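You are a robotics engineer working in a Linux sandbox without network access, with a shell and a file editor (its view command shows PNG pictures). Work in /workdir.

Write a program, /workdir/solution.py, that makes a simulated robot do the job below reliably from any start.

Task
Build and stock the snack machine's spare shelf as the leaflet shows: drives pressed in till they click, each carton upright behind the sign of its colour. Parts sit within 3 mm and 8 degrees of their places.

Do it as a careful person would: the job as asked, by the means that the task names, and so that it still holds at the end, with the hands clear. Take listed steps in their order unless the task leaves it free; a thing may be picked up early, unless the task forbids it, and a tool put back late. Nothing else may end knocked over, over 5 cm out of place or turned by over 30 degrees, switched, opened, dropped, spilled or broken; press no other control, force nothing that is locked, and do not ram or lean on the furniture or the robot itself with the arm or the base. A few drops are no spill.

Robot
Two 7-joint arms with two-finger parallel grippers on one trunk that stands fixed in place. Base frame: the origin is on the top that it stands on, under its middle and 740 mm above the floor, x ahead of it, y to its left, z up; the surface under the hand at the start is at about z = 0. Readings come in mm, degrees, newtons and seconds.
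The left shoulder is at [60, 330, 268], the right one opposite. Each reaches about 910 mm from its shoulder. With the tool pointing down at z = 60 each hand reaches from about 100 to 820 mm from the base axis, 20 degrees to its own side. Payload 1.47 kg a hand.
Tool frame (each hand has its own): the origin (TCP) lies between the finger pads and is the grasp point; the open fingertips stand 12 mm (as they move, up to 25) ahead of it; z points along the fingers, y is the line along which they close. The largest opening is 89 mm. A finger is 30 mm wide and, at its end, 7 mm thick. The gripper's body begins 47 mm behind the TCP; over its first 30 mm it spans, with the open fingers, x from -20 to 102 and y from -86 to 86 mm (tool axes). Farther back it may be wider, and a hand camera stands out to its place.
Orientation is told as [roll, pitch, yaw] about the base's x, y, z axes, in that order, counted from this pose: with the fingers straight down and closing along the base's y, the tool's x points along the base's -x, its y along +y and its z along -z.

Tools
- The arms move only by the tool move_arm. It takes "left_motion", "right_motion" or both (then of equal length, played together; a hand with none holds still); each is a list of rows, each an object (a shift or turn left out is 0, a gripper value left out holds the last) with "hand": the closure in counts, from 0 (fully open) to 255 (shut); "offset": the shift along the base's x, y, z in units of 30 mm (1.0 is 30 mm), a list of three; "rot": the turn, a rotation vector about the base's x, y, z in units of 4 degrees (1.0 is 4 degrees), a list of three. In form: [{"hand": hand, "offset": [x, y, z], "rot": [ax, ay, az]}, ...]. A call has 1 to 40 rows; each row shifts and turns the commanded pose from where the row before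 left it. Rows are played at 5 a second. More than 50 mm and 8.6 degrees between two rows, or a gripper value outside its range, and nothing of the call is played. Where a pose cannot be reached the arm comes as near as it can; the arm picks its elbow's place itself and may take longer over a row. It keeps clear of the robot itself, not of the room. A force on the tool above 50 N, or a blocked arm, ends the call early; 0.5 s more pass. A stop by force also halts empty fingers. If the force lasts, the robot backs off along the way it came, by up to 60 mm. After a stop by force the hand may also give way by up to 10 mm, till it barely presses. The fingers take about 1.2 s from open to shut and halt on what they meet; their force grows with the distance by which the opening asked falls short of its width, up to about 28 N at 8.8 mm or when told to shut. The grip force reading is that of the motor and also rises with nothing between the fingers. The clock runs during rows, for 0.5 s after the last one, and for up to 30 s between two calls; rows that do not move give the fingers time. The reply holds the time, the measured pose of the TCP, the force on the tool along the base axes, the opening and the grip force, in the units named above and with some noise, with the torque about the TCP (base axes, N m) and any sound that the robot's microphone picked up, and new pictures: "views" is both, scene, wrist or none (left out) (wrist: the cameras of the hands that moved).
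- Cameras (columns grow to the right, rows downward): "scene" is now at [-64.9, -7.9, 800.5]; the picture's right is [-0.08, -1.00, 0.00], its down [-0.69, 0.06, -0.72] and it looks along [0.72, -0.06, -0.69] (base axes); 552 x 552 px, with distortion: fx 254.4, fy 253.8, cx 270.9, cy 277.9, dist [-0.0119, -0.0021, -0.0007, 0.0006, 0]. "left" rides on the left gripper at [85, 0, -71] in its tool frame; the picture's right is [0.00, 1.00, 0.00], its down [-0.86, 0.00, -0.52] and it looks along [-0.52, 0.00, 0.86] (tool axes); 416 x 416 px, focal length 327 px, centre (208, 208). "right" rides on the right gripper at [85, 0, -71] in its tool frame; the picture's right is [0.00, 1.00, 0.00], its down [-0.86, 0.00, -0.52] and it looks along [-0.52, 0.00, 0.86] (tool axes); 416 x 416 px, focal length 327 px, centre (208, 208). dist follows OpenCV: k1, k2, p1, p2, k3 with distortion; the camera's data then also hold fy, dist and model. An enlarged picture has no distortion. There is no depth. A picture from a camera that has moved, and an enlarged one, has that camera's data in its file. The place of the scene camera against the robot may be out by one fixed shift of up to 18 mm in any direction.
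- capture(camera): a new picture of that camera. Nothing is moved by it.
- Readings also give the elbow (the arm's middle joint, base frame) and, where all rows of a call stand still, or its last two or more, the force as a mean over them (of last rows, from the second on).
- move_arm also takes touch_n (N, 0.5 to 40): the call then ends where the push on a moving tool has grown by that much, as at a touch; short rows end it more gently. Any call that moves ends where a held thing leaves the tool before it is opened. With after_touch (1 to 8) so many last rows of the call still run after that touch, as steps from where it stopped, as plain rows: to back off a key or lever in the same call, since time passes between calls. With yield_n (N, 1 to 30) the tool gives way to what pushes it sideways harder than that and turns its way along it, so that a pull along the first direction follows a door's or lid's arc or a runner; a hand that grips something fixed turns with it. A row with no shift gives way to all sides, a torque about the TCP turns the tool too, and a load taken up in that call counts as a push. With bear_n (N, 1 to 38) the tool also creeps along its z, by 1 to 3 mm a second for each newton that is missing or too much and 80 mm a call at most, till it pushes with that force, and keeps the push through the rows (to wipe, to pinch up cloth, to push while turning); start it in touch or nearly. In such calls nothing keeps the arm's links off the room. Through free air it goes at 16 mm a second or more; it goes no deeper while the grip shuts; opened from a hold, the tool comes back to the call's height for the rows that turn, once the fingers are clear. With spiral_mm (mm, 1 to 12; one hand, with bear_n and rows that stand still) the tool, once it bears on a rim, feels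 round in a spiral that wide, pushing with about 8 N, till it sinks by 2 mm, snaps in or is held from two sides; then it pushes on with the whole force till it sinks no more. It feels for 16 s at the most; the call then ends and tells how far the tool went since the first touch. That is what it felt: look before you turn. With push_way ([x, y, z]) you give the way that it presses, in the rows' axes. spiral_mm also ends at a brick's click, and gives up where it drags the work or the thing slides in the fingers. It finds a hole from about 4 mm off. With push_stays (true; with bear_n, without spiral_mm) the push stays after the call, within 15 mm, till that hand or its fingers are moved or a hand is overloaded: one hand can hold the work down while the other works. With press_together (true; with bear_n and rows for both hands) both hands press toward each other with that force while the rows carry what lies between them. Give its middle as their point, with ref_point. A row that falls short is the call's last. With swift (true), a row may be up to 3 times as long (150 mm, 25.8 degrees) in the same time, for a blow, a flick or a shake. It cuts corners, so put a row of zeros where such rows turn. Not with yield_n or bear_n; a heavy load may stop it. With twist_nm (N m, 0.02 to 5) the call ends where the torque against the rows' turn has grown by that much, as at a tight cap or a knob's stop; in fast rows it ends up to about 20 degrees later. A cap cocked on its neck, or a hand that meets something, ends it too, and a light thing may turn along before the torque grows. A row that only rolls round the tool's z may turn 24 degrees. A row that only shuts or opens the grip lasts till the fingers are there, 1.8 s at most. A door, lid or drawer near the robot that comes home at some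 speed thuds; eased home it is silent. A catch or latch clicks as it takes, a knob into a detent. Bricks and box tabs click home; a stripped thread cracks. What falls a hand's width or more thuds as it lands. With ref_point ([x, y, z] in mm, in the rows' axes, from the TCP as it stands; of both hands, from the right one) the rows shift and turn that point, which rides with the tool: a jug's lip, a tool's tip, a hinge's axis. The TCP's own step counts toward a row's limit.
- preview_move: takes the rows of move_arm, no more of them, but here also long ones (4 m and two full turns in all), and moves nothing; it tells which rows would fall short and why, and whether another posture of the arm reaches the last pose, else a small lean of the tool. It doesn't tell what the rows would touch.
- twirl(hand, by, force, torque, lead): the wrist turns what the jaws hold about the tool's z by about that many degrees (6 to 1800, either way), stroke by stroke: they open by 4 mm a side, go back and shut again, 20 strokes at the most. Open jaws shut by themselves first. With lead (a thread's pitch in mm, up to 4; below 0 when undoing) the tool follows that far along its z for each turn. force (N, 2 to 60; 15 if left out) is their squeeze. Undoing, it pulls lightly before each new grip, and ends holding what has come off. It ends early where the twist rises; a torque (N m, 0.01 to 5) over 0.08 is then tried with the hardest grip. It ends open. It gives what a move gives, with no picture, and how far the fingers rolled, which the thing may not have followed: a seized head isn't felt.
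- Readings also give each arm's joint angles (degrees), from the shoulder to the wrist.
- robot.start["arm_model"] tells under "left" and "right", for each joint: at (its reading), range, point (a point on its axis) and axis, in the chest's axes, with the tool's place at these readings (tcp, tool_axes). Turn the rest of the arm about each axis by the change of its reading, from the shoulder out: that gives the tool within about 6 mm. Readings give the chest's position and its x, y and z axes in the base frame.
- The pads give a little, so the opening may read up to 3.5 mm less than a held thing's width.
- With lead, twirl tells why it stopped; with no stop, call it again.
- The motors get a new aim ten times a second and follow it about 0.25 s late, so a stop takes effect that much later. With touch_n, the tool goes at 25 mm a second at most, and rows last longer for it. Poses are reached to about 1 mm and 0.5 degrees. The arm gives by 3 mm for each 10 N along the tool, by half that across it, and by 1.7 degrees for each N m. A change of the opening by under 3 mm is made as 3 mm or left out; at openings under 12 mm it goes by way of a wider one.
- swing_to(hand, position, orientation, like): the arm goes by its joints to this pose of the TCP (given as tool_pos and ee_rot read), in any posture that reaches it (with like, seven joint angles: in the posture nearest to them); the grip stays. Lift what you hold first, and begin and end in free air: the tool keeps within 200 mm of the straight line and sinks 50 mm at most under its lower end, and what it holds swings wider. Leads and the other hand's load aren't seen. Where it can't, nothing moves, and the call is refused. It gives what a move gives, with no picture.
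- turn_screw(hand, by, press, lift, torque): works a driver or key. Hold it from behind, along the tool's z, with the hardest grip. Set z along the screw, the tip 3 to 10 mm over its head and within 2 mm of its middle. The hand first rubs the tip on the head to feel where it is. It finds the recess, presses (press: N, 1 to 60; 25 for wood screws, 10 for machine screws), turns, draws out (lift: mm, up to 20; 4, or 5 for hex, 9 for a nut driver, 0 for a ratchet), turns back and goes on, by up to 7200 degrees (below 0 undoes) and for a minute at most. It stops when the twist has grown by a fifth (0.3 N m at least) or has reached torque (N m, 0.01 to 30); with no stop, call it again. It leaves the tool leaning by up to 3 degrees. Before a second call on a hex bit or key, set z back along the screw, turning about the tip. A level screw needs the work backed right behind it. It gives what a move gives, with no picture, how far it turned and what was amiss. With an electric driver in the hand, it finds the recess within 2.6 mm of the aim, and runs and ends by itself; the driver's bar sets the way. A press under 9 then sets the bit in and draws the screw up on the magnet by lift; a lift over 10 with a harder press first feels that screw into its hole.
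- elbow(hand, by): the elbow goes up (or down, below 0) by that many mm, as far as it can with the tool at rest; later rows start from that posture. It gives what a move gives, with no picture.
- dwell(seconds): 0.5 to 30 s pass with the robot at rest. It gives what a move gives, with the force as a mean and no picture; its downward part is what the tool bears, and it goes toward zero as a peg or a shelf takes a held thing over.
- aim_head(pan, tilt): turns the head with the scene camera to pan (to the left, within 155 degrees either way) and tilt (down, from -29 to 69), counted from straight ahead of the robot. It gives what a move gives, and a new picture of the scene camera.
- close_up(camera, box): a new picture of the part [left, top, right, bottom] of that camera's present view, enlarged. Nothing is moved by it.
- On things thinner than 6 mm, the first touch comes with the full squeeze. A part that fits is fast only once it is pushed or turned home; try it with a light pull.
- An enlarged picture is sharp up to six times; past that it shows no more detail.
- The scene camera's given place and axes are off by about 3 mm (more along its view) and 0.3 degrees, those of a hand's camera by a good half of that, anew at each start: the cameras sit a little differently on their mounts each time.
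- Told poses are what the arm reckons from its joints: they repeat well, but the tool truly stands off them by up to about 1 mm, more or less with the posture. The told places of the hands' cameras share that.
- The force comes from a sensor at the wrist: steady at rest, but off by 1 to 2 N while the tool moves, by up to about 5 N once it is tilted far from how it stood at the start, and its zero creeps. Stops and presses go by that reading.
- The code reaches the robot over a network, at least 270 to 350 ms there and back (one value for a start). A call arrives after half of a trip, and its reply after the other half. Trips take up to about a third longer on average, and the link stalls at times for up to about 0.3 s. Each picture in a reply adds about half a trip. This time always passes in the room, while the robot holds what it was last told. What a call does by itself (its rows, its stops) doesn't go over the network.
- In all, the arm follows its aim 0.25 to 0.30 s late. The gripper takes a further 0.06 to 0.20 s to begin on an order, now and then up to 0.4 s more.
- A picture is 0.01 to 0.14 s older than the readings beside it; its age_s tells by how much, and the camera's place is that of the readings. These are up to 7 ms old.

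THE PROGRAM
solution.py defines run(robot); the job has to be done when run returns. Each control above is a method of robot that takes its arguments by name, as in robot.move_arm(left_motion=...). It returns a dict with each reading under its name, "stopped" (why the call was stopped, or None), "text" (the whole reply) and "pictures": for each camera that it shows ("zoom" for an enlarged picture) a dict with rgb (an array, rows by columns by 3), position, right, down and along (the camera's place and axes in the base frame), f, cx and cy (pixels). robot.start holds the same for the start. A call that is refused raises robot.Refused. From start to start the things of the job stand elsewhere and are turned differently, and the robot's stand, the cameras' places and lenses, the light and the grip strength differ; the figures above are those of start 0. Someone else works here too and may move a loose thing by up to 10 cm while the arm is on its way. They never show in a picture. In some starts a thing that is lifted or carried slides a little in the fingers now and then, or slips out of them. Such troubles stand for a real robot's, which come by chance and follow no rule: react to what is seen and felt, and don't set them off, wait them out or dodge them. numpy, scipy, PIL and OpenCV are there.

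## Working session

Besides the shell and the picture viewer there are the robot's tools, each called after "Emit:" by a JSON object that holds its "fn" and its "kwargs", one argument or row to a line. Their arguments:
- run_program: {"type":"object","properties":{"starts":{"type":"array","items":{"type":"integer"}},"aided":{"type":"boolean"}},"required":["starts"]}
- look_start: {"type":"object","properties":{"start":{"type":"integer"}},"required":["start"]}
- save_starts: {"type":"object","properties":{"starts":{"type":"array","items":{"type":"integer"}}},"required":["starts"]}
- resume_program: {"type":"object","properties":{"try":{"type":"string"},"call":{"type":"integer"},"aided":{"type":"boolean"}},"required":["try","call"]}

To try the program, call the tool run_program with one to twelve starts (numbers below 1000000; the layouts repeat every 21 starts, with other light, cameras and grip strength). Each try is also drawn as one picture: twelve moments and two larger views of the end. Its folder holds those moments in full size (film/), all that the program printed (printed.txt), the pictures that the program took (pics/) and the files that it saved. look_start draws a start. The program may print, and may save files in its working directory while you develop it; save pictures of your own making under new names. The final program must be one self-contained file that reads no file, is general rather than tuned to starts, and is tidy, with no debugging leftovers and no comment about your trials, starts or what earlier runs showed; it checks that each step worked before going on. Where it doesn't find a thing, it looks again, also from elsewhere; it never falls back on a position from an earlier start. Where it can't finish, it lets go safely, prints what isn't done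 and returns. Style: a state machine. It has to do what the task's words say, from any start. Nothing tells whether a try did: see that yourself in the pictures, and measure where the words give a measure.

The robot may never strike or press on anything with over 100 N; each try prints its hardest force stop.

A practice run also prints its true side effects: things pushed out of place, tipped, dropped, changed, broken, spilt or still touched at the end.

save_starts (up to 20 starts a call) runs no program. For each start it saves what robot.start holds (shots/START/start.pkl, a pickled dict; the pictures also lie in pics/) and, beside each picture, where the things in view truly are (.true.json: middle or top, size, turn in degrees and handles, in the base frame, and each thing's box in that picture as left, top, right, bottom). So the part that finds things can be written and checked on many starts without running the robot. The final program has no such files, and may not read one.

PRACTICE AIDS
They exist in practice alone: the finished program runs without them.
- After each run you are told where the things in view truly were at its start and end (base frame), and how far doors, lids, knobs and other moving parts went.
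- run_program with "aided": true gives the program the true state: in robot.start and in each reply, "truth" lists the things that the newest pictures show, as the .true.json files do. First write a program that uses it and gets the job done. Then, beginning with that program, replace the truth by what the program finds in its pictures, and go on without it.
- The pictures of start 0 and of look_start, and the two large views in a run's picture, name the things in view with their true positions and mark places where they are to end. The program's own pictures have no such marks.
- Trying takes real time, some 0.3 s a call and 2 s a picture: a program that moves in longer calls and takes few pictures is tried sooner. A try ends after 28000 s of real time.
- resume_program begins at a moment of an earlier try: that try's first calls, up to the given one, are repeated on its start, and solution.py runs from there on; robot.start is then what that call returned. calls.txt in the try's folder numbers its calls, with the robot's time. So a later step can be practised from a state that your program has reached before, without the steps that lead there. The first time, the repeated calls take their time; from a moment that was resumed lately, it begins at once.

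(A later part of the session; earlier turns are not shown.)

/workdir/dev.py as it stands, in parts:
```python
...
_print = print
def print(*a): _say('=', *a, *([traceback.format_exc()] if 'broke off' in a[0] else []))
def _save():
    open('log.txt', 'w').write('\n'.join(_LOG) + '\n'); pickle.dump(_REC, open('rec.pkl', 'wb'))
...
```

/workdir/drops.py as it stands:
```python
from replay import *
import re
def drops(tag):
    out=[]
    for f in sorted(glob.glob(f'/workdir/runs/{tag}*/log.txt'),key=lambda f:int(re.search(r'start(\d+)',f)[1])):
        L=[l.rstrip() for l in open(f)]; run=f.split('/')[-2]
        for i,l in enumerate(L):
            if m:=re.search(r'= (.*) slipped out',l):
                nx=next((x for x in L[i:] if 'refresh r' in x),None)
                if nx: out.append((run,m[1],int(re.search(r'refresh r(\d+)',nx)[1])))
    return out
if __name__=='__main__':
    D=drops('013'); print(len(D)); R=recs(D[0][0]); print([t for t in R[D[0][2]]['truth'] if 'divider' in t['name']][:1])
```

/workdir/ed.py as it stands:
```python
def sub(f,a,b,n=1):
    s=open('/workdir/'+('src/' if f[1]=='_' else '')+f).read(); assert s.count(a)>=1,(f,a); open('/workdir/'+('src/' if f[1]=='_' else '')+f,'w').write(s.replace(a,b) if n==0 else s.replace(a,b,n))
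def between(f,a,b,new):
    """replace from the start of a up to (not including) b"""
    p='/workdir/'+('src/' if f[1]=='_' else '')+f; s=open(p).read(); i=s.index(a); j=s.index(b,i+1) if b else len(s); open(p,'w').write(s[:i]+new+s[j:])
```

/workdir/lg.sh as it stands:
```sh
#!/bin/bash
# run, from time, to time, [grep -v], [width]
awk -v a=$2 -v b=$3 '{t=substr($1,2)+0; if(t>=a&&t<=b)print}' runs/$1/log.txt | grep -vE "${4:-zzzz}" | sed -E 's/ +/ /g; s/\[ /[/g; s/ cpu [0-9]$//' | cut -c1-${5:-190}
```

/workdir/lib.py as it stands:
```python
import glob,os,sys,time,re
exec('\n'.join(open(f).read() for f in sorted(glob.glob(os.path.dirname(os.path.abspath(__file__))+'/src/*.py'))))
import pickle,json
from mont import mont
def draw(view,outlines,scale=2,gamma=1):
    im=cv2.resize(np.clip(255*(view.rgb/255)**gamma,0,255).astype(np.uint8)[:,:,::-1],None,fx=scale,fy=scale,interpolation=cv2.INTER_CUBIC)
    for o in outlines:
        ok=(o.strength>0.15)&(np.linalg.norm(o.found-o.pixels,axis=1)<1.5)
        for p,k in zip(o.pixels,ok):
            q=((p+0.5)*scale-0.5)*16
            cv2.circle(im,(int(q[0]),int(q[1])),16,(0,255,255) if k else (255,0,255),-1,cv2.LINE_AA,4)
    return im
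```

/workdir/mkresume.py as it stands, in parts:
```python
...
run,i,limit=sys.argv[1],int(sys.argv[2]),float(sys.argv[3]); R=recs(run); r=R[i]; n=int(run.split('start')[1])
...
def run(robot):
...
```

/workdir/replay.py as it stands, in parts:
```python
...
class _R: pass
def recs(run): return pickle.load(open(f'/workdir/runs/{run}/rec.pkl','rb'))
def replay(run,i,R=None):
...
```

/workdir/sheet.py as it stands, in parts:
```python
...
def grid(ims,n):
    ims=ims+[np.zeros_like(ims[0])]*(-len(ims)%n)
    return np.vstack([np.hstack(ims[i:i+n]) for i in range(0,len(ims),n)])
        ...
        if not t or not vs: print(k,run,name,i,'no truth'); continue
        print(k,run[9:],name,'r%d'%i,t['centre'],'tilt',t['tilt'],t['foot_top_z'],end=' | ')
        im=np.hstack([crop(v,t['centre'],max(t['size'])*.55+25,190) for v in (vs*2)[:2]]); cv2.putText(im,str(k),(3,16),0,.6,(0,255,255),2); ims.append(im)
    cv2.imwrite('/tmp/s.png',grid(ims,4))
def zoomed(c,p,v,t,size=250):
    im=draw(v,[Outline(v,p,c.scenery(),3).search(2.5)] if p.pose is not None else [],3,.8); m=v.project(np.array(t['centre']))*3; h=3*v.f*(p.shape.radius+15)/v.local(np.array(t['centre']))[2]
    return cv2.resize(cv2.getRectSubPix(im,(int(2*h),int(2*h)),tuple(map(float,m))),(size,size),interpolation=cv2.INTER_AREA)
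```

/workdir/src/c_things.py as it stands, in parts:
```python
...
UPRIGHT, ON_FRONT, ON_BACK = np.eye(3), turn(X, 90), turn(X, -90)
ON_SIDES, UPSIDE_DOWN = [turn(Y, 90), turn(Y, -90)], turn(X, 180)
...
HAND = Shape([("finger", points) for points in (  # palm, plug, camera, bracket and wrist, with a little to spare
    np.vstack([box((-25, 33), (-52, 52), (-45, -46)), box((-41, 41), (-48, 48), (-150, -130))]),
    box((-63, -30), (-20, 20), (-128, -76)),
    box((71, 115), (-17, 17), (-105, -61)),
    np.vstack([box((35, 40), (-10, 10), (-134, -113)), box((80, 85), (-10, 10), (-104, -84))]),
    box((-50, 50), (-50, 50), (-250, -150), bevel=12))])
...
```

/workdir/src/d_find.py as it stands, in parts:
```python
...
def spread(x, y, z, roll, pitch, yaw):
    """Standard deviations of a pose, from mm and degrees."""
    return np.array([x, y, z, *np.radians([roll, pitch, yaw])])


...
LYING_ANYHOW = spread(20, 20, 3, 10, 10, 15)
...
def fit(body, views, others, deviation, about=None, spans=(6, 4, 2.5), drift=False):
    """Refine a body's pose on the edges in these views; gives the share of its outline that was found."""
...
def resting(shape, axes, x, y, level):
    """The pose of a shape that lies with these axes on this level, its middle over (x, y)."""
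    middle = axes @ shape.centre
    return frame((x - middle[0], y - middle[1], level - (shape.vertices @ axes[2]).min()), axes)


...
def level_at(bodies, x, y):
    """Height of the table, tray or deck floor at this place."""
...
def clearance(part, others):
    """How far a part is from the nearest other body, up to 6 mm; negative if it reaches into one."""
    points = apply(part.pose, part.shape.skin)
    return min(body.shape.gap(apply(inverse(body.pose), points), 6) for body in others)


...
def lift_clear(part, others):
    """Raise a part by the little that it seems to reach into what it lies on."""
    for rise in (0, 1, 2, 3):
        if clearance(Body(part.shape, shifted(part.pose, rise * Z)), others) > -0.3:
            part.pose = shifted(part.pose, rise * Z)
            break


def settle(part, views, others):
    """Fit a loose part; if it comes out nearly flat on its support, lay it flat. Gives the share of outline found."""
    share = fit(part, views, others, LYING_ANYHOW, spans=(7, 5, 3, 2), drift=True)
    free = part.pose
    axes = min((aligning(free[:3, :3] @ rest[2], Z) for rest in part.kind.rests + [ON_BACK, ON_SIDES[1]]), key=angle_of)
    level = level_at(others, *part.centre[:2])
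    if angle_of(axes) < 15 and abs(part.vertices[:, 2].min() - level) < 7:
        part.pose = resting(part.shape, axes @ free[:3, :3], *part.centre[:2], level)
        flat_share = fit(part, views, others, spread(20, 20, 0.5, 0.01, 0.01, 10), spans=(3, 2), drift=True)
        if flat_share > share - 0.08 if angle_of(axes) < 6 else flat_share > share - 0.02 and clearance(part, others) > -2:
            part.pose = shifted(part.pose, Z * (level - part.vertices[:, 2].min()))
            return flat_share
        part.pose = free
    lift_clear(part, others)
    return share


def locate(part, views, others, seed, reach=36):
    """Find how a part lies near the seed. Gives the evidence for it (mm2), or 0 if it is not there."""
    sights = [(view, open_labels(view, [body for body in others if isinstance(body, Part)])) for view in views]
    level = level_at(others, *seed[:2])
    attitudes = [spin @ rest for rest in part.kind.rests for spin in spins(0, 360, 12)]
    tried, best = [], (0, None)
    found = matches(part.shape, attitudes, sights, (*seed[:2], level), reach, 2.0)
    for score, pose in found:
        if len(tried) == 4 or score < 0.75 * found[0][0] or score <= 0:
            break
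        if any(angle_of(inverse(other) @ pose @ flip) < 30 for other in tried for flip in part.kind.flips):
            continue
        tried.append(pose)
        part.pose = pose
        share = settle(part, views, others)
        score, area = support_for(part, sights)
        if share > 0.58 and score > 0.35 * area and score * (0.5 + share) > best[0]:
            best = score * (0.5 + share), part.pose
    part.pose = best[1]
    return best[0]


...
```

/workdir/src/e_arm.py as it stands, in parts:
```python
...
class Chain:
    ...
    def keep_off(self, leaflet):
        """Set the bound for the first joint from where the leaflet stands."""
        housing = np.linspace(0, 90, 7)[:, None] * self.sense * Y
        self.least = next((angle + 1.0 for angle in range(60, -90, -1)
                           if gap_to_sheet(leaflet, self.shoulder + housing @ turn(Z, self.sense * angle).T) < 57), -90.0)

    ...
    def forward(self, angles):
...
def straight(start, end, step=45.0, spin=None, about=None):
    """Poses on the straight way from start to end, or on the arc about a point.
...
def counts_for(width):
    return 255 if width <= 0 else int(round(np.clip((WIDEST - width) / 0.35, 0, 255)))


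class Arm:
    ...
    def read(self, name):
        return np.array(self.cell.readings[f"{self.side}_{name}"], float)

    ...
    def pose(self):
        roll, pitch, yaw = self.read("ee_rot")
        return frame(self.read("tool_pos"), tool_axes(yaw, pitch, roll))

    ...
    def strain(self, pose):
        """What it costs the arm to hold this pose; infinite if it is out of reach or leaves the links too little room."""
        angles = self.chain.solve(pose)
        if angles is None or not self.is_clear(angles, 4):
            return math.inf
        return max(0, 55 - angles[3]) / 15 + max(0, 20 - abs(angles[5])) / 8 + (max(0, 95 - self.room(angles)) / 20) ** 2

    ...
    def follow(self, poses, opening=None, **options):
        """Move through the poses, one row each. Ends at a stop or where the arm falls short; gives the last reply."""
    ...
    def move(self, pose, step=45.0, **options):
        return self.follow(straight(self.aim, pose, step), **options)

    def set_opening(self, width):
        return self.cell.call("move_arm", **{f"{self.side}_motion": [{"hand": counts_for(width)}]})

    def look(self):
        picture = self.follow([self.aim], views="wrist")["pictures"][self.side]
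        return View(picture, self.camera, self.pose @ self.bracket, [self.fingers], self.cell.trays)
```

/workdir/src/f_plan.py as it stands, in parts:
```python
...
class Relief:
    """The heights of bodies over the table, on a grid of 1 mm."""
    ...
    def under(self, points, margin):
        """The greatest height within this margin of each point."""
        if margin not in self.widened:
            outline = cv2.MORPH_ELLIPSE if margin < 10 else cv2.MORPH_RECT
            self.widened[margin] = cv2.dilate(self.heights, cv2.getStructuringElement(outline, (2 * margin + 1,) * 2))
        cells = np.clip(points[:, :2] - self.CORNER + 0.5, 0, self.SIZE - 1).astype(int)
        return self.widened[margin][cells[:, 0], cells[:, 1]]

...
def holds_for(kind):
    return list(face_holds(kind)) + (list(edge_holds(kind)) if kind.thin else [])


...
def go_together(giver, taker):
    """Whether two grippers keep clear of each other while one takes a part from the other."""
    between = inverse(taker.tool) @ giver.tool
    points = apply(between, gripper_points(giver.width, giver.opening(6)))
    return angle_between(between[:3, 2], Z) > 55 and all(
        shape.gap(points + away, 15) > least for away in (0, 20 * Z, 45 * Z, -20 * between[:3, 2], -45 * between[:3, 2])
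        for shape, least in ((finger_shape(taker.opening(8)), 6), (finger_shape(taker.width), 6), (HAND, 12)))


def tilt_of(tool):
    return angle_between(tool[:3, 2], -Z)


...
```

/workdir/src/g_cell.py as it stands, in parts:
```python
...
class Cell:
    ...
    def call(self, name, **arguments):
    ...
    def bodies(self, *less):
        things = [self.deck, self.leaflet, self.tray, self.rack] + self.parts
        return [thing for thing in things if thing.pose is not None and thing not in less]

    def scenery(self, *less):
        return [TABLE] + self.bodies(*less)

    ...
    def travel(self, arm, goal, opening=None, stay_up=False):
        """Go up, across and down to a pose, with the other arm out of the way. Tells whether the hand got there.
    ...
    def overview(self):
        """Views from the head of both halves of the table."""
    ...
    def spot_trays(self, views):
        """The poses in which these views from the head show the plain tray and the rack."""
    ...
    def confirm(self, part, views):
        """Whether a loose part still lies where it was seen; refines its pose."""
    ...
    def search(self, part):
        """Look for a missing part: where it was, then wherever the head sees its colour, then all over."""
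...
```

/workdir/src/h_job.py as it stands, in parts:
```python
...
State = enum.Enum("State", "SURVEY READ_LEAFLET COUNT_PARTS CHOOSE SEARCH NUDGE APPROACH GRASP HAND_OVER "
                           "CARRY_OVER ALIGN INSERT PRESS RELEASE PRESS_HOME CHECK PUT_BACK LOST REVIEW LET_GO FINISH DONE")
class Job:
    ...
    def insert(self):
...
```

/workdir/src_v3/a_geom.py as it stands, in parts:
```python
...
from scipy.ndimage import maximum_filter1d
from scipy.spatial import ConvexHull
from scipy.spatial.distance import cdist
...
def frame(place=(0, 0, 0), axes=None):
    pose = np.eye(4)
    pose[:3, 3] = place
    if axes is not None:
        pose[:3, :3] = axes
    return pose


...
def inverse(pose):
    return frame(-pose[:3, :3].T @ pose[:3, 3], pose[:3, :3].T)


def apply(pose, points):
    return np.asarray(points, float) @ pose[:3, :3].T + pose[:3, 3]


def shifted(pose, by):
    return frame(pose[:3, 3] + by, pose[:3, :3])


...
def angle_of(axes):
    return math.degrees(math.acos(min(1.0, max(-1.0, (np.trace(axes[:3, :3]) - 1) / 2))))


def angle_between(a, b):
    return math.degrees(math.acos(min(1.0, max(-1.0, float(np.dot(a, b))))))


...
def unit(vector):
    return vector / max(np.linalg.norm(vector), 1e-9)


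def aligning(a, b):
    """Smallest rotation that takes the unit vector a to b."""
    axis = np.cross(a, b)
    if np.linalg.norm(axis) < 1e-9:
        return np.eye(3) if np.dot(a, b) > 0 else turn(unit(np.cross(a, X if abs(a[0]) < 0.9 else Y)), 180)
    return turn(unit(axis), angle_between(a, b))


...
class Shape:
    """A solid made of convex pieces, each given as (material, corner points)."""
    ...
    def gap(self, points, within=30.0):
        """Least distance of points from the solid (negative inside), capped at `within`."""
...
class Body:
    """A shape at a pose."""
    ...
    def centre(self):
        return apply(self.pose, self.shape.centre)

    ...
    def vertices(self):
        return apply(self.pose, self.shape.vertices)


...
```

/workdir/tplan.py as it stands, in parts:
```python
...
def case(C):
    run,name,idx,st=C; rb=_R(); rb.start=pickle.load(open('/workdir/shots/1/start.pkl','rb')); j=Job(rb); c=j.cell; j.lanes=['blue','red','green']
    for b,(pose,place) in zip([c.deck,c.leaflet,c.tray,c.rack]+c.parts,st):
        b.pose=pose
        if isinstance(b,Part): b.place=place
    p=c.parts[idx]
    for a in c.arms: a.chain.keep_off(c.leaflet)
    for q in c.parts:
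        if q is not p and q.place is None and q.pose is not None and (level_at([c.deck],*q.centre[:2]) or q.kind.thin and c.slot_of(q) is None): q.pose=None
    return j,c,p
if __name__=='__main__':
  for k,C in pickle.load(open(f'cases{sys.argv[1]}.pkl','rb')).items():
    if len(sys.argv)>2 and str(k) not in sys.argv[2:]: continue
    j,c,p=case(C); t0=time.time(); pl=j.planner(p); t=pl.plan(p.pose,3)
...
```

```bash
cd /workdir && cat > skims.py <<'E'
import glob,re,sys
for f in sorted(glob.glob('runs/0*/log.txt')):
    if f.split('/')[1][:3] < sys.argv[1]: continue
    L=[l.rstrip() for l in open(f)]; out=[]
    for i,l in enumerate(L):
        m=re.search(r'CHOOSE > APPROACH (.*?) \[(.*?)\].* w(\d+) .*tilt (\d+)/.*tcp \[(.*?)\]',l)
        if m and m[1].split()[-1] in('divider','guard','sign') and int(m[3])>10:
            seg=[]
            for x in L[i+1:]:
                seg.append(x)
                if re.search(r'\] (GRASP > |APPROACH > CHOOSE)',x): break
            if 'GRASP > ' not in seg[-1]: continue
            t=[re.search(r'short \[(.*?)\] F \[(.*?)\]',x) for x in seg if 'touch' in x]
            c=[x for x in seg if 'confirm' in x][-1]; tl=re.search(r'tilt (\d+)',c)
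            out.append(f"{m[1].split()[-1][:3]} z{float(m[2].split()[2]):.0f} x{float(m[5].split()[0]):.0f} t{m[4]}/{tl and tl[1]} d{t[0][1].split()[2] if t else '-'} "+('ok' if 'CHOOSE' not in seg[-1] and 'LOST' not in seg[-1] else 'FAIL' if any('pinch failed' in x for x in seg) else 'LOST' if 'LOST' in seg[-1] else 'early'))
    if out: print(f.split('/')[1][:3],f.split('/')[1][9:],' | '.join(out))
E
python skims.py 019; cat > /tmp/a.py <<'E'
import sys; sys.path.insert(0,'/workdir')
from replay import *
c,_,vs,r=replay('023_start66',78); a=c.right
q=np.array([1.1,35.5,11.,119.4,95.6,79.7,23.7]); t,p,l=a.chain.forward(q); print(t,p)
for i,k in enumerate(HAND.corners):
    P=apply(t,Shape([('finger',k)]).skin); print(i,P.min(0),P.max(0),[(b.name,round(g)) for b in c.bodies() if (g:=b.shape.gap(apply(inverse(b.pose),P),40))<40])
E
python /tmp/a.py
```

```text
019 22 div z17 x-57 t9/83 d4.1 ok
019 35 sig z3 x17 t3/90 d6. ok
020 26 gua z43 x-47 t27/69 d- ok
020 28 div z16 x-46 t7/72 d4.8 ok
020 33 div z8 x46 t6/90 d4.7 FAIL | div z11 x-34 t7/90 d- ok
020 36 div z19 x57 t2/91 d1.6 ok | div z19 x-57 t2/91 d1.8 ok | div z11 x-34 t10/96 d- ok
021 46 div z10 x57 t1/90 d5.8 FAIL | div z9 x67 t0/90 d- ok | div z18 x-46 t1/90 d6.2 ok | sig z3 x0 t2/90 d6.5 ok | sig z10 x0 t0/90 d4. ok
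021 48 div z14 x-57 t13/100 d- ok | div z10 x-57 t2/90 d4.2 ok
021 50 gua z20 x47 t3/89 d2.5 ok
021 52 div z18 x57 t1/90 d- ok | sig z2 x-27 t1/90 d6.9 ok
021 53 div z16 x57 t14/76 d- ok | div z10 x-57 t1/90 d3.8 ok
021 58 sig z13 x0 t10/90 d6.4 ok | sig z2 x0 t0/90 d3.8 ok
023 63 div z19 x-46 t6/110 d5.2 ok | sig z16 x0 t24/64 d4.4 ok | sig z10 x0 t2/90 d4.4 ok | sig z2 x-17 t2/90 d6.2 ok
023 64 div z16 x57 t9/83 d- ok | div z17 x-57 t16/75 d4.7 ok
023 65 sig z10 x0 t0/90 d5.7 ok | sig z2 x0 t0/90 d4.2 ok
023 66 div z8 x57 t10/99 d3.2 ok | div z10 x-46 t11/99 d5.5 FAIL | div z7 x0 t8/97 d4.7 ok | div z10 x-57 t0/90 d4. FAIL | div z10 x57 t0/90 d5.3 FAIL | div z12 x57 t3/90 d4.9 FAIL | div z12 x46 t3/90 d4.4 FAIL | div z10 x-57 t1/90 d4.7 FAIL | sig z2 x0 t0/90 d5. ok
023 67 div z19 x-57 t3/90 d- ok | sig z11 x17 t20/90 d- ok | sig z16 x0 t25/112 d3.8 ok | sig z4 x0 t6/90 d3.6 ok
023 71 div z18 x57 t1/90 d7. FAIL | div z19 x57 t2/90 d5.7 FAIL | div z14 x57 t5/94 d2.6 ok | sig z4 x0 t7/90 d4. ok | sig z17 x0 t15/83 d4.6 ok
023 72 div z18 x-46 t2/91 d3. ok
023 78 gua z15 x-47 t6/90 d- ok
[[  0.   -1.   -0.  510. ]
 [ -0.   -0.    1.   -1.4]
 [ -1.   -0.   -0.  131.3]
 [  0.    0.    0.    1. ]] [[  60.2 -330.   268. ]
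 [  60.2 -330.   268. ]
 [ 230.2 -326.8  506.6]
 [ 272.1 -316.   476.7]
 [ 481.1 -247.8  203. ]
 [ 481.1 -247.8  203. ]
 [ 511.6 -151.1  132.8]]
0 [ 458.1 -152.3   90.9] [563.  -45.5 174.7] [('pusher', 36), ('pusher', 29)]
1 [ 489.8 -129.3  161.8] [530.9 -76.5 196. ] []
2 [ 494.8 -107.7   16.7] [530.  -62.9  61.7] [('deck', 0), ('drive', 26), ('drive', -9), ('pusher', 33), ('pusher', -4)]
3 [ 501.8 -135.9   47.1] [522.5 -86.1  97.9] [('deck', 30), ('drive', 33), ('drive', 2), ('pusher', 23)]
4 [ 461.2 -252.2   82.4] [ 563.3 -150.5  184.4] [('drive', 37), ('divider', 31)]
```

```bash
cd /workdir && cat mkresume.py; grep -n "" runs/023_start66/calls.txt | sed -n 417,428p
```

```text
from replay import *
import base64,zlib
run,i,limit=sys.argv[1],int(sys.argv[2]),float(sys.argv[3]); R=recs(run); r=R[i]; n=int(run.split('start')[1])
s=pickle.load(open(f'shots/{n}/start.pkl','rb')); s={k:v for k,v in s.items() if k not in ('truth','text')}
s['pictures']={k:{a:(np.zeros_like(b) if a=='rgb' else b) for a,b in p.items()} for k,p in s['pictures'].items()}
ref=[x for x in R if x['name']=='refresh']; head=next(x['views'][1] for x in R if x['name']=='confirm' and x['views'][-1][4]>400)
blob=base64.b85encode(zlib.compress(pickle.dumps((s,r['state'],[v[2:4] for v in (ref[1]['views'][0],ref[0]['views'][0],head)]),2))).decode()
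open('solution.py','w').write(''.join(open(f).read() for f in sorted(glob.glob('src/*.py')))+open('dev.py').read()+f'''
import base64, zlib
def run(robot):
    global _LIMIT
    s, st, cams = pickle.loads(zlib.decompress(base64.b85decode({blob!r}))); now = robot.start
    class Proxy:
        start = s
        def __getattr__(self, k): return getattr(robot, k)
    j = Job(Proxy()); c = j.cell; _J.append(j); _P.clear(); j.lanes = ['blue', 'red', 'green']
    c.call('dwell', seconds=0.5)
    for a in c.arms: a.aim = a.pose
    for cam, (m, g) in zip((c.left.camera, c.right.camera, c.head), cams): cam.mount, cam.gain = m, g
    for b, (pose, place, seen) in zip([c.deck, c.leaflet, c.tray, c.rack] + c.parts, st):
        b.pose = pose
        if isinstance(b, Part): b.place, b.last_seen, b.latched = place, seen, place is not None
    c.emptied = [c.rack.pose @ slot for k in RACKS for slot in RACKS[k] if not any(p.pose is not None and np.linalg.norm(p.pose[:3, 3] - (c.rack.pose @ slot)[:3, 3]) < 9 for p in c.parts)]
    _LIMIT = c.readings['time'] + {limit}; j.survey = lambda: (c.overview(), State.CHOOSE)[1]; j.run()
''')
print(run,'call',r['call'])
417:417 947.2 s move_arm
418:418 947.7 s close_up
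419:419 948.2 s close_up
420:420 954.7 s move_arm
421:421 958.1 s move_arm
422:422 959.2 s move_arm
423:423 960.9 s swing_to
424:424 962.0 s move_arm
425:425 962.5 s close_up
426:426 963.8 s move_arm
427:427 969.9 s move_arm
428:428 972.0 s move_arm
```

```bash
cd /workdir && python - <<'E'
from ed import *
sub('e_arm.py','zzzz','zzzz') if 0 else None
sub('f_plan.py','return angle_between(between[:3, 2], Z) > 55 and all(','return 55 < angle_between(between[:3, 2], Z) < 140 and all(')
sub('mkresume.py',"f'shots/{n}/start.pkl'","f'shots/{n%21}/start.pkl'")
sub('mkresume.py',"    _LIMIT = c.readings['time'] + {limit}; j.survey = lambda: (c.overview(), State.CHOOSE)[1]; j.run()\n''')","    for a in c.arms: a.chain.keep_off(c.leaflet)\n    if 'experiment' in globals(): return experiment(j, c)\n    _LIMIT = c.readings['time'] + {limit}\n    def begin():\n        c.trays_seen = c.spot_trays(c.overview()); return State.CHOOSE\n    j.survey = begin; j.run()\n'''+(open(sys.argv[4]).read() if len(sys.argv)>4 else ''))")
E
cat > e4.py <<'E'

def experiment(j, c):
    arm = c.left; part = next(p for p in c.parts if p.name == 'divider' and p.place is None and p.centre[1] > 100)
    arm.look(); out = []
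    holds = {x: next(h for h in holds_for(part.kind) if h.skims and h.width == 48 and abs(h.tool[0, 3] - x) < 1 and tilt_of(part.pose @ h.tool) < 3 and arm.strain(part.pose @ h.tool) < 2) for x in (-57, 45.6, 0)}
    for rep in range(2):
      for how in 'ABCDE':
        for x, hold in holds.items():
            if x == 0 and rep: continue
            tool = part.pose @ hold.tool
            c.travel(arm, shifted(tool, 60 * Z), 64) if np.linalg.norm(arm.pose[:2, 3] - tool[:2, 3]) > 150 or angle_of(inverse(arm.pose) @ tool) > 30 else arm.move(shifted(tool, 60 * Z), opening=64)
            ok = c.confirm(part, [arm.look()])
            part.pose = shifted(part.pose, Z * (9.5 - part.centre[2])); tool = part.pose @ hold.tool
            arm.move(shifted(tool, 8 * Z), 20, opening=55 if how in 'BE' else 64)
            arm.follow(straight(arm.aim, tool @ frame(9 * Z), 1.5), touch_n=4)
            z0 = arm.pose[2, 3]
            if how in 'CE': arm.move(shifted(arm.aim, -2.5 * Z))
            f0 = arm.read('force')[2]
            if how == 'D': r = c.call('move_arm', left_motion=[{}] * 3 + [{'hand': counts_for(39)}] + [{}] * 5, bear_n=6)
            else: r = arm.set_opening(39)
            w1, z1, f1 = arm.width, arm.pose[2, 3], arm.read('force')[2]; arm.aim = arm.pose; w2 = w3 = 0
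            if w1 > 44:
                arm.set_opening(0); w2 = arm.width; arm.move(shifted(arm.aim, 10 * Z), 5); w3 = arm.width
                arm.move(shifted(arm.aim, -9 * Z), 5)
            arm.set_opening(60); arm.move(shifted(arm.aim, 30 * Z))
            out.append(f"{how} x{x:.0f} {int(ok)} z{z0:.1f} f{f0:.0f} > w{w1:.1f} z{z1:.1f} f{f1:.0f} > {w2:.1f} {w3:.1f}")
    _print('\n'.join(out)); _save()
E
python mkresume.py 023_start66 119 100 e4.py
```

```text
023_start66 call 425
```

Emit:
{"fn": "resume_program", "kwargs": {
  "try": "023_start66",
  "call": 425
}}

```text
start 66: the program ran to its end; ended at 1440 s after 248 calls; force stops 0; side effects: none; picture: runs/024_start66/film.png
truly, at the start (base frame, mm): snack shelf deck middle [487.0, -51.0, 10.0], turned -171.0 degrees; lane divider middle [420.0, -465.0, 32.0], turned 90.0 degrees; lane divider middle [420.0, -405.0, 32.0], turned 90.0 degrees; lane divider middle [420.0, -345.0, 32.0], turned 90.0 degrees; lane divider middle [420.0, -285.0, 32.0], turned 90.0 degrees; front guard middle [540.0, -375.0, 25.0], turned 90.0 degrees; blue lane sign middle [600.0, -290.0, 22.0], turned 90.0 degrees; red lane sign middle [600.0, -460.0, 22.0], turned 90.0 degrees; green lane sign middle [600.0, -375.0, 22.0], turned 90.0 degrees; orange snack pusher middle [666.0, 176.0, 34.0], turned -11.0 degrees; blue snack carton middle [395.0, 320.0, 56.0], turned 90.0 degrees; orange snack pusher middle [505.0, 235.0, 39.0], turned 90.0 degrees; red snack carton middle [395.0, 150.0, 56.0], turned 90.0 degrees; orange snack pusher middle [522.0, 335.0, 39.0], turned 93.0 degrees; green snack carton middle [397.0, 219.0, 56.0], turned -178.0 degrees; lane drive middle [590.0, 150.0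, 28.0], turned 90.0 degrees
truly, at the end (base frame, mm): snack shelf deck middle [487.0, -51.0, 10.0], turned -171.0 degrees; lane divider middle [447.0, -71.0, 31.0], turned -171.0 degrees; lane divider middle [615.0, -43.0, 31.0], turned 10.0 degrees; lane divider middle [523.0, 175.0, 10.0], turned -79.0 degrees; lane divider middle [363.0, -85.0, 31.0], turned -170.0 degrees; front guard middle [540.0, -375.0, 25.0], turned 90.0 degrees; blue lane sign middle [600.0, -290.0, 22.0], turned 90.0 degrees; red lane sign middle [600.0, -460.0, 22.0], turned 90.0 degrees; green lane sign middle [600.0, -375.0, 22.0], turned 90.0 degrees; orange snack pusher middle [571.0, -35.0, 38.0], turned -171.0 degrees; blue snack carton middle [395.0, 320.0, 56.0], turned 90.0 degrees; orange snack pusher middle [487.0, -49.0, 38.0], turned -170.0 degrees; red snack carton middle [395.0, 150.0, 56.0], turned 90.0 degrees; orange snack pusher middle [402.0, -63.0, 38.0], turned -170.0 degrees; green snack carton middle [397.0, 219.0, 56.0], turned -178.0 degrees; lane drive middle [581.0, -101.0, 27.0], turned -171.0 degrees
A x-57 1 z33.5 f0 > w38.7 z35.6 f3 > 0.0 0.0
A x46 1 z28.7 f1 > w48.0 z31.7 f5 > 48.0 48.0
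A x0 1 z29.0 f0 > w48.0 z31.9 f5 > 48.0 48.0
B x-57 1 z34.9 f0 > w39.3 z35.5 f3 > 0.0 0.0
B x46 1 z30.5 f1 > w48.0 z32.0 f2 > 48.0 48.0
B x0 1 z30.7 f0 > w48.0 z31.9 f2 > 48.0 48.0
C x-57 1 z38.1 f3 > w39.3 z37.0 f4 > 0.0 0.0
C x46 1 z28.6 f4 > w48.0 z32.0 f9 > 48.0 48.0
C x0 1 z28.7 f4 > w48.0 z31.8 f12 > 48.0 48.0
D x-57 1 z37.5 f0 > w39.3 z36.2 f6 > 0.0 0.0
D x46 1 z28.8 f0 > w48.0 z31.7 f7 > 48.0 48.0
D x0 1 z29.0 f1 > w48.0 z31.8 f6 > 48.0 48.0
E x-57 1 z30.5 f5 > w48.0 z31.8 f8 > 48.0 48.0
E x46 1 z30.7 f4 > w48.0 z31.9 f7 > 48.0 48.0
E x0 1 z30.4 f5 > w48.0 z31.7 f8 > 48.0 48.0
A x-57 1 z37.6 f1 > w39.3 z38.1 f3 > 0.0 0.0
A x46 1 z28.8 f0 > w48.0 z31.8 f5 > 48.0 48.0
B x-57 1 z30.6 f0 > w48.0 z31.8 f3 > 48.0 48.0
B x46 1 z30.6 f1 > w48.0 z31.8 f2 > 48.0 48.0
C x-57 1 z38.1 f4 > w39.3 z37.2 f3 > 0.0 0.0
C x46 1 z28.7 f4 > w48.0 z31.7 f9 > 48.0 48.0
D x-57 1 z37.4 f1 > w39.3 z35.9 f6 > 0.0 0.0
D x46 1 z28.8 f0 > w48.0 z31.8 f7 > 48.0 48.0
E x-57 1 z38.1 f3 > w39.3 z36.7 f3 > 0.0 0.0
E x46 1 z30.6 f3 > w48.0 z31.8 f5 > 48.0 48.0
```

```bash
cd /workdir && ./lg.sh 023_start65 1095 1640 "follow_deck|calibrate|trays|confirm r.* (pusher|.*carton|drive|guard|divider)|> SEARCH|SEARCH >|APPROACH > GRASP|sits_right|sight_load|ALIGN|RELEASE|CHECK" 200 | head -64
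```

```text
[1095 #494] INJECTED drop red sign row 20 of 35 [540. -157.4 134.3]
[1095 #494] CARRY_OVER > LOST width 0.0 F [-0.1 -0.8 -0.5] grip 22.8
[1095 #494] = red sign slipped out of the fingers
[1097 #495] LOST > CHOOSE
[1119 #507] confirm r128 blue sign True 0.97 [599.8 -290. 22. ] moved [-0. 0. 0. -0. -0.1 0. ] | err [0. 0.2 -0. ] tilt 0 yaw 90.0
[1119 #507] refresh r127 found red sign [495.5 -207.5 3.9] [0.02, 0.99, -0.11] | missing 
[1134 #511] REVIEW > CHOOSE
[1134 #511] CHOOSE > NUDGE red sign [495.5 -207.5 3.9] right by [19.8 3. 0. ]
[1156 #515] NUDGE > CHOOSE
[1178 #526] confirm r143 blue sign True 0.98 [599.6 -290.1 22. ] moved [-0.3 -0.1 0. 0. 0. 0. ] | err [-0.1 0.4 -0. ] tilt 0 yaw 90.0
[1178 #526] refresh r142 found red sign [509.7 -205.1 -0. ] [-0.02, -0.99, -0.11] | missing 
[1178 #526] CHOOSE > APPROACH blue sign [599.6 -290.1 22. ] right to place [581.2 -0.7 6.7] cost 4.9 w3 open 31/13 tilt 0/0 tcp [0. 0. 37.6]
[1188 #529] confirm r144 blue sign True 0.83 [599.9 -290. 22. ] moved [0.4 0.1 0. -0. -0. 0.2] | err [-0. 0.1 -0. ] tilt 0 yaw 90.0
[1198 #533] GRASP > CARRY_OVER width 2.9 F [-0.2 -0.3 -0.6] grip 24.8
[1205 #536] INJECTED drop blue sign row 5 of 13 [589.6 -132.5 134.2]
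[1205 #536] CARRY_OVER > LOST width 0.0 F [-0.1 -0.5 -0.2] grip 22.8
[1205 #536] = blue sign slipped out of the fingers
[1206 #537] LOST > CHOOSE
[1229 #547] confirm r146 red sign True 0.9 [509.6 -204.9 0.2] moved [-0.2 0.7 1.3 -6.6 -0.4 -0. ] | err [0.4 1.8 0. ] tilt 90 yaw 14.0
[1229 #547] refresh r145 found blue sign [613.1 -212.5 -0.1] [0.02, -1.0, -0.09] | missing 
[1243 #551] REVIEW > CHOOSE
[1243 #551] CHOOSE > NUDGE blue sign [613.1 -212.5 -0.1] right by [34.9 1.9 0. ]
[1261 #553] touch right at [568.4 -199.3 24.5] short [0.3 -0.4 2.3] F [0. -0.7 0.1] T [0.09, 0.03, -0.01]
[1265 #555] NUDGE > CHOOSE
[1286 #565] refresh r160 found blue sign [638.5 -218.5 0.5] [-0.04, 0.99, -0.09] | missing 
[1286 #565] CHOOSE > CHOOSE
[1315 #576] confirm r162 blue sign True 1.0 [638.8 -218.4 1.5] moved [0.3 0.1 0.6 -5.7 1. 0.3] | err [0.9 -0.5 -0.1] tilt 90 yaw -34.0
[1315 #576] refresh r161 found red sign [509.9 -204.8 4.3] [0.01, -0.99, -0.15] | missing 
[1315 #576] CHOOSE > APPROACH blue sign [638.8 -218.4 1.5] right to relay [510. 0. 127.6] cost 7.4 w50 open 66/62 tilt 0/45 tcp [0. 23.2 20. ]
[1323 #579] confirm r163 blue sign True 0.99 [638.5 -218.2 1.5] moved [-0.3 0.2 -0.3 -0. -0. 0.1] | err [0.5 -0.5 -0.1] tilt 90 yaw -34.0
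[1332 #581] touch right at [636.1 -223.4 19.9] short [0.9 -0.1 4.2] F [-0.6 -0.4 0.4] T [0.04, -0.03, -0.03]
[1337 #584] GRASP > HAND_OVER width 50.1 F [-0.3 -0.4 -0.8] grip 23.1
[1359 #590] HAND_OVER > CARRY_OVER width 2.9 F [0. -0.6 0.3] grip 25.2
[1395 #604] touch left at [582.6 -1.9 46.6] short [0.7 -0.5 12.6] F [-0.7 -0.3 1.3] T [0.08, -0.06, 0.01]
[1400 #609] = blue sign is in its place
[1400 #609] CHOOSE > NUDGE red sign [509.9 -204.8 4.3] right by [49.7 5.3 0. ]
[1425 #615] touch right at [475.9 -212. 27.3] short [-38.5 -4.1 1. ] F [0.1 -0.6 1.7] T [0.02, -0.06, -0.02]
[1427 #616] NUDGE > CHOOSE
[1446 #625] refresh r170 found red sign [512.9 -204.3 0. ] [0.02, 0.99, -0.12] | missing 
[1446 #625] CHOOSE > CHOOSE
[1470 #635] refresh r171 found red sign [513.2 -204. 4.4] [0.01, 0.99, -0.14] | missing 
[1470 #635] CHOOSE > NUDGE red sign [513.2 -204. 4.4] right by [18.1 -8.6 0. ]
[1486 #639] NUDGE > CHOOSE
[1507 #649] refresh r172 found red sign [525.9 -204.8 4.1] [-0.01, 0.99, -0.16] | missing 
[1507 #649] CHOOSE > NUDGE red sign [525.9 -204.8 4.1] right by [49.7 5. 0. ]
[1526 #653] NUDGE > CHOOSE
[1546 #663] refresh r173 found red sign [550.4 -202.3 5.2] [-0.01, -0.99, -0.15] | missing 
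[1546 #663] CHOOSE > APPROACH red sign [550.4 -202.3 5.2] right to stage [470. 64. 1.5] cost 13.0 w28 open 36/40 tilt 8/0 tcp [17. -25.3 14. ]
[1566 #669] confirm r174 red sign True 0.92 [550.8 -202.3 1.5] moved [0.5 -0.5 -3.8 -8.3 -1.6 -0.5] | err [-0.7 0.5 0.5] tilt 90 yaw 14.0
[1566 #669] APPROACH > CHOOSE
[1566 #669] CHOOSE > NUDGE red sign [550.8 -202.3 1.5] right by [79.6 -8.3 0. ]
[1577 #671] touch right at [504.6 -206.1 24.4] short [0.4 -0.1 1.2] F [-0.2 -0.2 0.1] T [0.03, 0.02, -0.01]
[1583 #673] NUDGE > CHOOSE
[1606 #685] refresh r175 found red sign [617.6 -188.7 1.5] [0.01, -1.0, -0.02] | missing 
[1606 #685] CHOOSE > CHOOSE
[1606 #685] CHOOSE > APPROACH green carton [400.2 227.6 55.5] left to place [410.3 -46.5 6.7] cost 0.3 w30 open 46/42 tilt 0/0 tcp [0. 0. 91.4]
[1631 #695] GRASP > CARRY_OVER width 29.2 F [-0.5 -0.8 -0.1] grip 27.9
```

```bash
cd /workdir && grep -h "trays" runs/023*/log.txt | grep MOVED; ./lg.sh 023_start67 1140 1200 "zzz" 170 | head -12; ./lg.sh 023_start63 850 1080 "follow_deck|calibrate|trays|confirm r.* (pusher|.*carton|drive|guard|.*sign)|> SEARCH|SEARCH >|APPROACH >|sits_right.*True|sight_load|ALIGN|RELEASE|CHECK" 175 | head -24
```

```text
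[367 #171]    trays [-0.6 -0.1 -0. ] [ 3.2 -0.   0.1] MOVED
[1165 #539]    trays [ 0. -0.  0.] [ 5.9 -0.2 -1.5] MOVED
[982 #441]    trays [-0.2  0.   0. ] [-0.1 -2.2  0.3] MOVED
[1204 #545]    trays [-0.1 -2.9 -0. ] [ 0.4 -4.3  0.1] MOVED
[1140 #528] follow_deck r133 True 0.9 [487.2 -57.9] 20.28
[1140 #528] sits_right r134 blue sign True 1.0 off [0.1 -0.4 -1.3 0.6 0. -0.1] | err [1.1 0.5 -0.4] tilt 0 yaw -160.0
[1140 #528] = blue sign is in its place
[1140 #528] CHECK > CHOOSE
[1140 #528] CHOOSE > APPROACH red sign [599.8 -459.4 22. ] right to place [517.7 -140.7 6.6] cost 2.6 w3 open 31/13 tilt 0/0 tcp [-7.3 0. 37.6]
[1150 #532] confirm r135 red sign False 0.22 [599.8 -459.4 22. ] moved [-2.7 -0.1 -0.4 0. -15.6 0.1] | err [3.6 4.2 -0. ] tilt 0 yaw 89.0
[1150 #532] APPROACH > CHOOSE
[1150 #532] CHOOSE > SEARCH
[1165 #539] confirm r137 red sign True 1.0 [604.1 -462.3 22. ] moved [0. 0.2 -0. -0. -0. -0.1] | err [0.8 -0.1 -0. ] tilt 0 yaw 89.0
[1165 #539] refresh r136 found red sign [604.1 -462.3 22. ] | missing 
[1165 #539] trays [0. -0. 0.] [5.9 -0.2 -1.5] MOVED
[1165 #539] SEARCH > CHOOSE
[864 #386] refresh r101 found divider [479.2 -28.9 28.1] [-0.07, 0.26, 0.96] | missing 
[880 #391] REVIEW > CHOOSE
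[880 #391] CHOOSE > APPROACH divider [479.2 -28.9 28.1] left to place [481. -29. 6.7] cost 0.8 w3 open 31/15 tilt 16/0 tcp [0. 0. 44.1]
[894 #395] confirm r112 divider True 0.71 [482.1 -32.7 29. ] moved [3.1 -3.6 0.8 -5.7 7.4 1.1] | none near
[894 #395] CHOOSE > APPROACH divider [482.1 -32.7 29. ] left to place [481. -29. 6.7] cost 0.6 w3 open 19/15 tilt 13/0 tcp [0. 0. 44.1]
[898 #398] confirm r113 divider True 0.81 [476.5 -28.8 28.2] moved [-5.1 4.2 -1.8 4. -14. -1.7] | none near
[898 #398] CHOOSE > APPROACH divider [476.5 -28.8 28.2] left to place [481. -29. 6.7] cost 0.6 w3 open 19/15 tilt 15/0 tcp [0. 0. 44.1]
[901 #401] confirm r114 divider True 0.83 [473.6 -30.6 30. ] moved [-2.7 -1.2 2.5 -13.7 5.9 -0.4] | none near
[901 #401] CHOOSE > APPROACH divider [473.6 -30.6 30. ] right to place [481. -29. 6.7] cost 0.7 w3 open 19/15 tilt 0/0 tcp [0. 0. 44.1]
[914 #405] confirm r115 divider False 0.48 [473.6 -30.6 30. ] moved [15.6 -2.8 1.5 3.3 9.7 -0.2] | none near
[936 #414] refresh r116 found | missing divider
[959 #421] refresh r117 found | missing divider
[978 #428] refresh r119 found | missing divider
[992 #433] refresh r120 found divider [482.3 -26.4 31.3] | missing 
[992 #433] CHOOSE > APPROACH divider [482.3 -26.4 31.3] left to place [481. -29. 6.7] cost 0.3 w3 open 31/15 tilt 3/0 tcp [0. 0. 44.1]
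[1005 #437] confirm r121 divider True 0.66 [490. -28.5 28.8] moved [8. -2.3 0.2 0.7 -19.1 -1.8] | none near
[1005 #437] CHOOSE > APPROACH divider [490. -28.5 28.8] left to place [481. -29. 6.7] cost 0.9 w3 open 31/15 tilt 13/10 tcp [4. 0. 46.5]
[1008 #440] confirm r122 divider True 0.71 [481.4 -29.6 28.5] moved [-8.6 -0.8 -0.8 -4.2 -3.4 -2.4] | none near
[1008 #440] CHOOSE > APPROACH divider [481.4 -29.6 28.5] right to place [481. -29. 6.7] cost 1.9 w3 open 19/15 tilt 16/10 tcp [4. 0. 46.5]
[1020 #444] confirm r123 divider True 0.68 [472.5 -27.7 28.2] moved [-8.8 1.5 2.2 4.6 14.7 2.3] | none near
[1020 #444] CHOOSE > APPROACH divider [472.5 -27.7 28.2] left to place [481. -29. 6.7] cost 1.1 w3 open 31/15 tilt 5/10 tcp [4. 0. 46.5]
[1033 #448] confirm r124 divider True 0.69 [464. -26. 27.7] moved [-8.5 1.6 -0. 0.5 3.5 0.2] | none near
[1033 #448] CHOOSE > APPROACH divider [464. -26. 27.7] left to place [481. -29. 6.7] cost 1.7 w3 open 19/15 tilt 8/0 tcp [18. 0. 44.1]
[1043 #452] confirm r125 divider True 0.79 [472.5 -28. 27.7] moved [8.5 -2.1 0.5 -1. -3.7 -0.4] | none near
```

```bash
cd /workdir && python - <<'E'
from ed import *
sub('a_geom.py','from scipy.spatial import ConvexHull','from scipy.optimize import linprog\nfrom scipy.spatial import ConvexHull')
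between('d_find.py','def settle(part, views, others):','def locate(part','''def laid_flat(part, others):
    """The pose, if there is one near the part's own, in which it rests on the table, a tray or the deck's floor."""
    axes = min((aligning(part.pose[:3, :3] @ rest[2], Z) for rest in part.kind.rests + [ON_BACK, ON_SIDES[1]]), key=angle_of)
    level = level_at(others, *part.centre[:2])
    pose = resting(part.shape, axes @ part.pose[:3, :3], *part.centre[:2], level)
    near = angle_of(axes) < 15 and abs(part.vertices[:, 2].min() - level) < 7
    return [pose] if near and (angle_of(axes) < 6 or clearance(Body(part.shape, pose), others) > -3) else []


def laid_down(part, others):
    """The poses near its own in which a lying plate would rest on what is under it."""
    shape, relief, poses = part.shape, Relief(others), []
    for inset, (dx, dy) in itertools.product((0, 2.5, 5), ((0, 0), (4, 0), (-4, 0), (0, 4), (0, -4))):
        x, z = np.meshgrid(*[np.linspace(a + inset, b - inset, int((b - a) / 3)) for a, b in zip(shape.low[::2], shape.high[::2])])
        points = apply(part.pose, np.stack([x, 0 * x - np.sign(part.pose[2, 1]) * shape.high[1], z], -1).reshape(-1, 3))
        levers = np.column_stack([np.ones(len(points)), points[:, :2] - part.centre[:2]])
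        rise, *slope = linprog((1, dx, dy), -levers, points[:, 2] - relief.under(points, 1), bounds=[(None, None), (-1, 1), (-1, 1)]).x
        tilt = aligning(Z, unit(np.array([-slope[0], -slope[1], 1])))
        pose = frame(part.centre + rise * Z - tilt @ part.centre, tilt) @ part.pose
        gaps = [np.abs(shape.vertices @ (pose - other)[2, :3] + (pose - other)[2, 3]).max() for other in [part.pose] + poses]
        poses += [pose] if gaps[0] < 8 and min(gaps[1:], default=9) > 1.2 else []
    return poses


def settle(part, views, others):
    """Fit a loose part; where it would rest on its support at nearly that pose, lay it there. Gives the share of outline found."""
    share = fit(part, views, others, LYING_ANYHOW, spans=(7, 5, 3, 2), drift=True)
    lying = part.kind.thin and abs(part.pose[2, 1]) > 0.8
    poses = laid_down(part, others) if lying else laid_flat(part, others)
    lift_clear(part, others)
    options = [(share - (0.2 if lying else 0.08), share, part.pose)]
    for pose in poses:
        part.pose = pose
        share = fit(part, views, others, spread(20, 20, 0.5, 0.01, 0.01, 10), spans=(3, 2), drift=True)
        options.append((share, share, shifted(part.pose, Z * (apply(pose, part.shape.centre) - part.centre))))
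    _, share, part.pose = max(options, key=lambda option: option[0])
    return share


''')
E
cat > tlay.py <<'E'
from sheet import *
import importlib
rows=[]
for f in sorted(glob.glob('runs/02[013]*/rec.pkl')):
    run=f.split('/')[1]; R=recs(run)
    for i,r in enumerate(R):
        if r['name']!='confirm' or r['part'] is None or not r['truth']: continue
        pose=r['state'][4+r['part']][0]
        if pose is None or r['part'] not in range(6,14) or abs(pose[2,1])<.7: continue
        c,p,vs,_=replay(run,i,R)
        ts=[t for t in r['truth'] if p.kind.name in t['name'] and np.linalg.norm(p.centre-t['centre'])<10]
        if not ts: continue
        t=ts[-1]; s=settle(p,vs,c.scenery(p)); z=p.vertices[:,2]
        tilt=angle_between(p.pose[:3,2],Z); e=min(abs(tilt-t['tilt']),abs(180-tilt-t['tilt']))
        rows.append((run[:3]+run[9:],i,p.kind.name[:3],round(s,2),np.round([z.min()-t['foot_top_z'][0],z.max()-t['foot_top_z'][1],e],1),t['foot_top_z']))
E=np.array([r[4] for r in rows]); print(len(rows),'rms',np.sqrt((E**2).mean(0)),'bad',sum((np.abs(E[:,:2]).max(1)>2)|(E[:,2]>3)))
if len(sys.argv)>1: print(*[r for r in rows if np.abs(r[4][:2]).max()>2 or r[4][2]>3],sep='\n')
E
cp src/d_find.py /tmp/new_d.py; cp src_v3/d_find.py src/d_find.py; python tlay.py; cp /tmp/new_d.py src/d_find.py; python tlay.py 1
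```

```text
76 rms [1.3 2.7 3. ] bad 33
76 rms [1.  1.4 2. ] bad 11
('02021', 156, 'sig', 0.89, array([-2.5,  2.5,  1.4]), [7.0, 26.0])
('02026', 124, 'gua', 0.86, array([0.1, 4.7, 0.4]), [0.0, 80.0])
('02033', 123, 'div', 0.99, array([1.3, 2.5, 3.8]), [0.0, 17.0])
('02033', 124, 'div', 1.0, array([1.5, 2.8, 4. ]), [0.0, 17.0])
('02033', 213, 'div', 0.99, array([ 0.8, -1.1,  4.4]), [7.0, 62.0])
('02033', 215, 'div', 1.0, array([ 0.9, -1.2,  5. ]), [7.0, 62.0])
('02033', 222, 'gua', 0.97, array([-2.4,  2.8, 13.1]), [7.0, 30.0])
('02036', 108, 'div', 0.8, array([ 0.8, -7.8,  4. ]), [-1.0, 20.0])
('02150', 124, 'gua', 0.93, array([ 1. , -2.2,  1. ]), [15.0, 22.0])
('02366', 116, 'div', 0.92, array([1.7, 2.3, 1.9]), [-1.0, 17.0])
('02371', 93, 'div', 0.91, array([-6.3, -0.1,  2.7]), [6.0, 21.0])
```

```bash
cd /workdir && cat > /tmp/a.py <<'E'
import sys; sys.path.insert(0,'/workdir')
from sheet import *
ims=[]
for run,i in (('020_start21',156),('020_start33',123),('020_start33',213),('020_start33',222),('020_start36',108),('023_start71',93),('023_start66',116),('021_start50',124)):
    c,p,vs,r=replay(run,i); t=[t for t in r['truth'] if p.kind.name in t['name'] and np.linalg.norm(p.centre-t['centre'])<10][-1]
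    o=c.scenery(p); s=fit(p,vs,o,LYING_ANYHOW,spans=(7,5,3,2),drift=True)
    d=lambda: f"{p.vertices[:,2].min():.1f}..{p.vertices[:,2].max():.1f} t{angle_between(p.pose[:3,2],Z):.0f}"
    out=[f"free {s:.2f} {d()} xy{(p.centre-t['centre'])[:2]}"]
    for pose in laid_down(p,o):
        p.pose=pose; s=fit(p,vs,o,spread(20,20,.5,.01,.01,10),spans=(3,2),drift=True); out.append(f"{s:.2f} {d()}")
    print(run,i,t['foot_top_z'],t['tilt'],' | '.join(out))
    ims.append(zoomed(c,p,vs[0],t,260))
cv2.imwrite('/tmp/s.png',grid(ims,4))
E
python /tmp/a.py
```

```text
020_start21 156 [7.0, 26.0] 55 free 0.99 5.2..23.5 t57 xy[0.1 0.2] | 0.38 4.6..27.5 t41 | 0.89 4.4..28.4 t56
020_start33 123 [0.0, 17.0] 90 free 0.99 -1.7..16.5 t86 xy[ 0.3 -0.4]
020_start33 213 [7.0, 62.0] 45 free 0.99 7.8..60.9 t49 xy[ 0.7 -1.6] | 0.86 2.0..60.1 t38
020_start33 222 [7.0, 30.0] 54 free 0.99 6.7..31.8 t54 xy[ 0.8 -1.7] | 0.97 4.6..32.8 t41 | 0.91 2.8..34.0 t31
020_start36 108 [-1.0, 20.0] 96 free 0.99 0.0..18.3 t93 xy[-0.2 -0.4] | 0.75 -0.3..20.6 t90 | 0.80 0.1..12.5 t92 | 0.76 0.1..12.7 t90
023_start71 93 [6.0, 21.0] 94 free 1.00 6.7..20.9 t96 xy[-1.  -0.2] | 0.91 0.1..21.3 t97
023_start66 116 [-1.0, 17.0] 97 free 0.96 -0.2..14.9 t94 xy[ 1.  -0.6] | 0.75 0.6..19.0 t100 | 0.92 0.5..19.0 t95 | 0.78 0.0..16.8 t97
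021_start50 124 [15.0, 22.0] 89 free 0.96 13.5..21.8 t92 xy[-0.2 -0.5] | 0.93 16.1..19.9 t90
```

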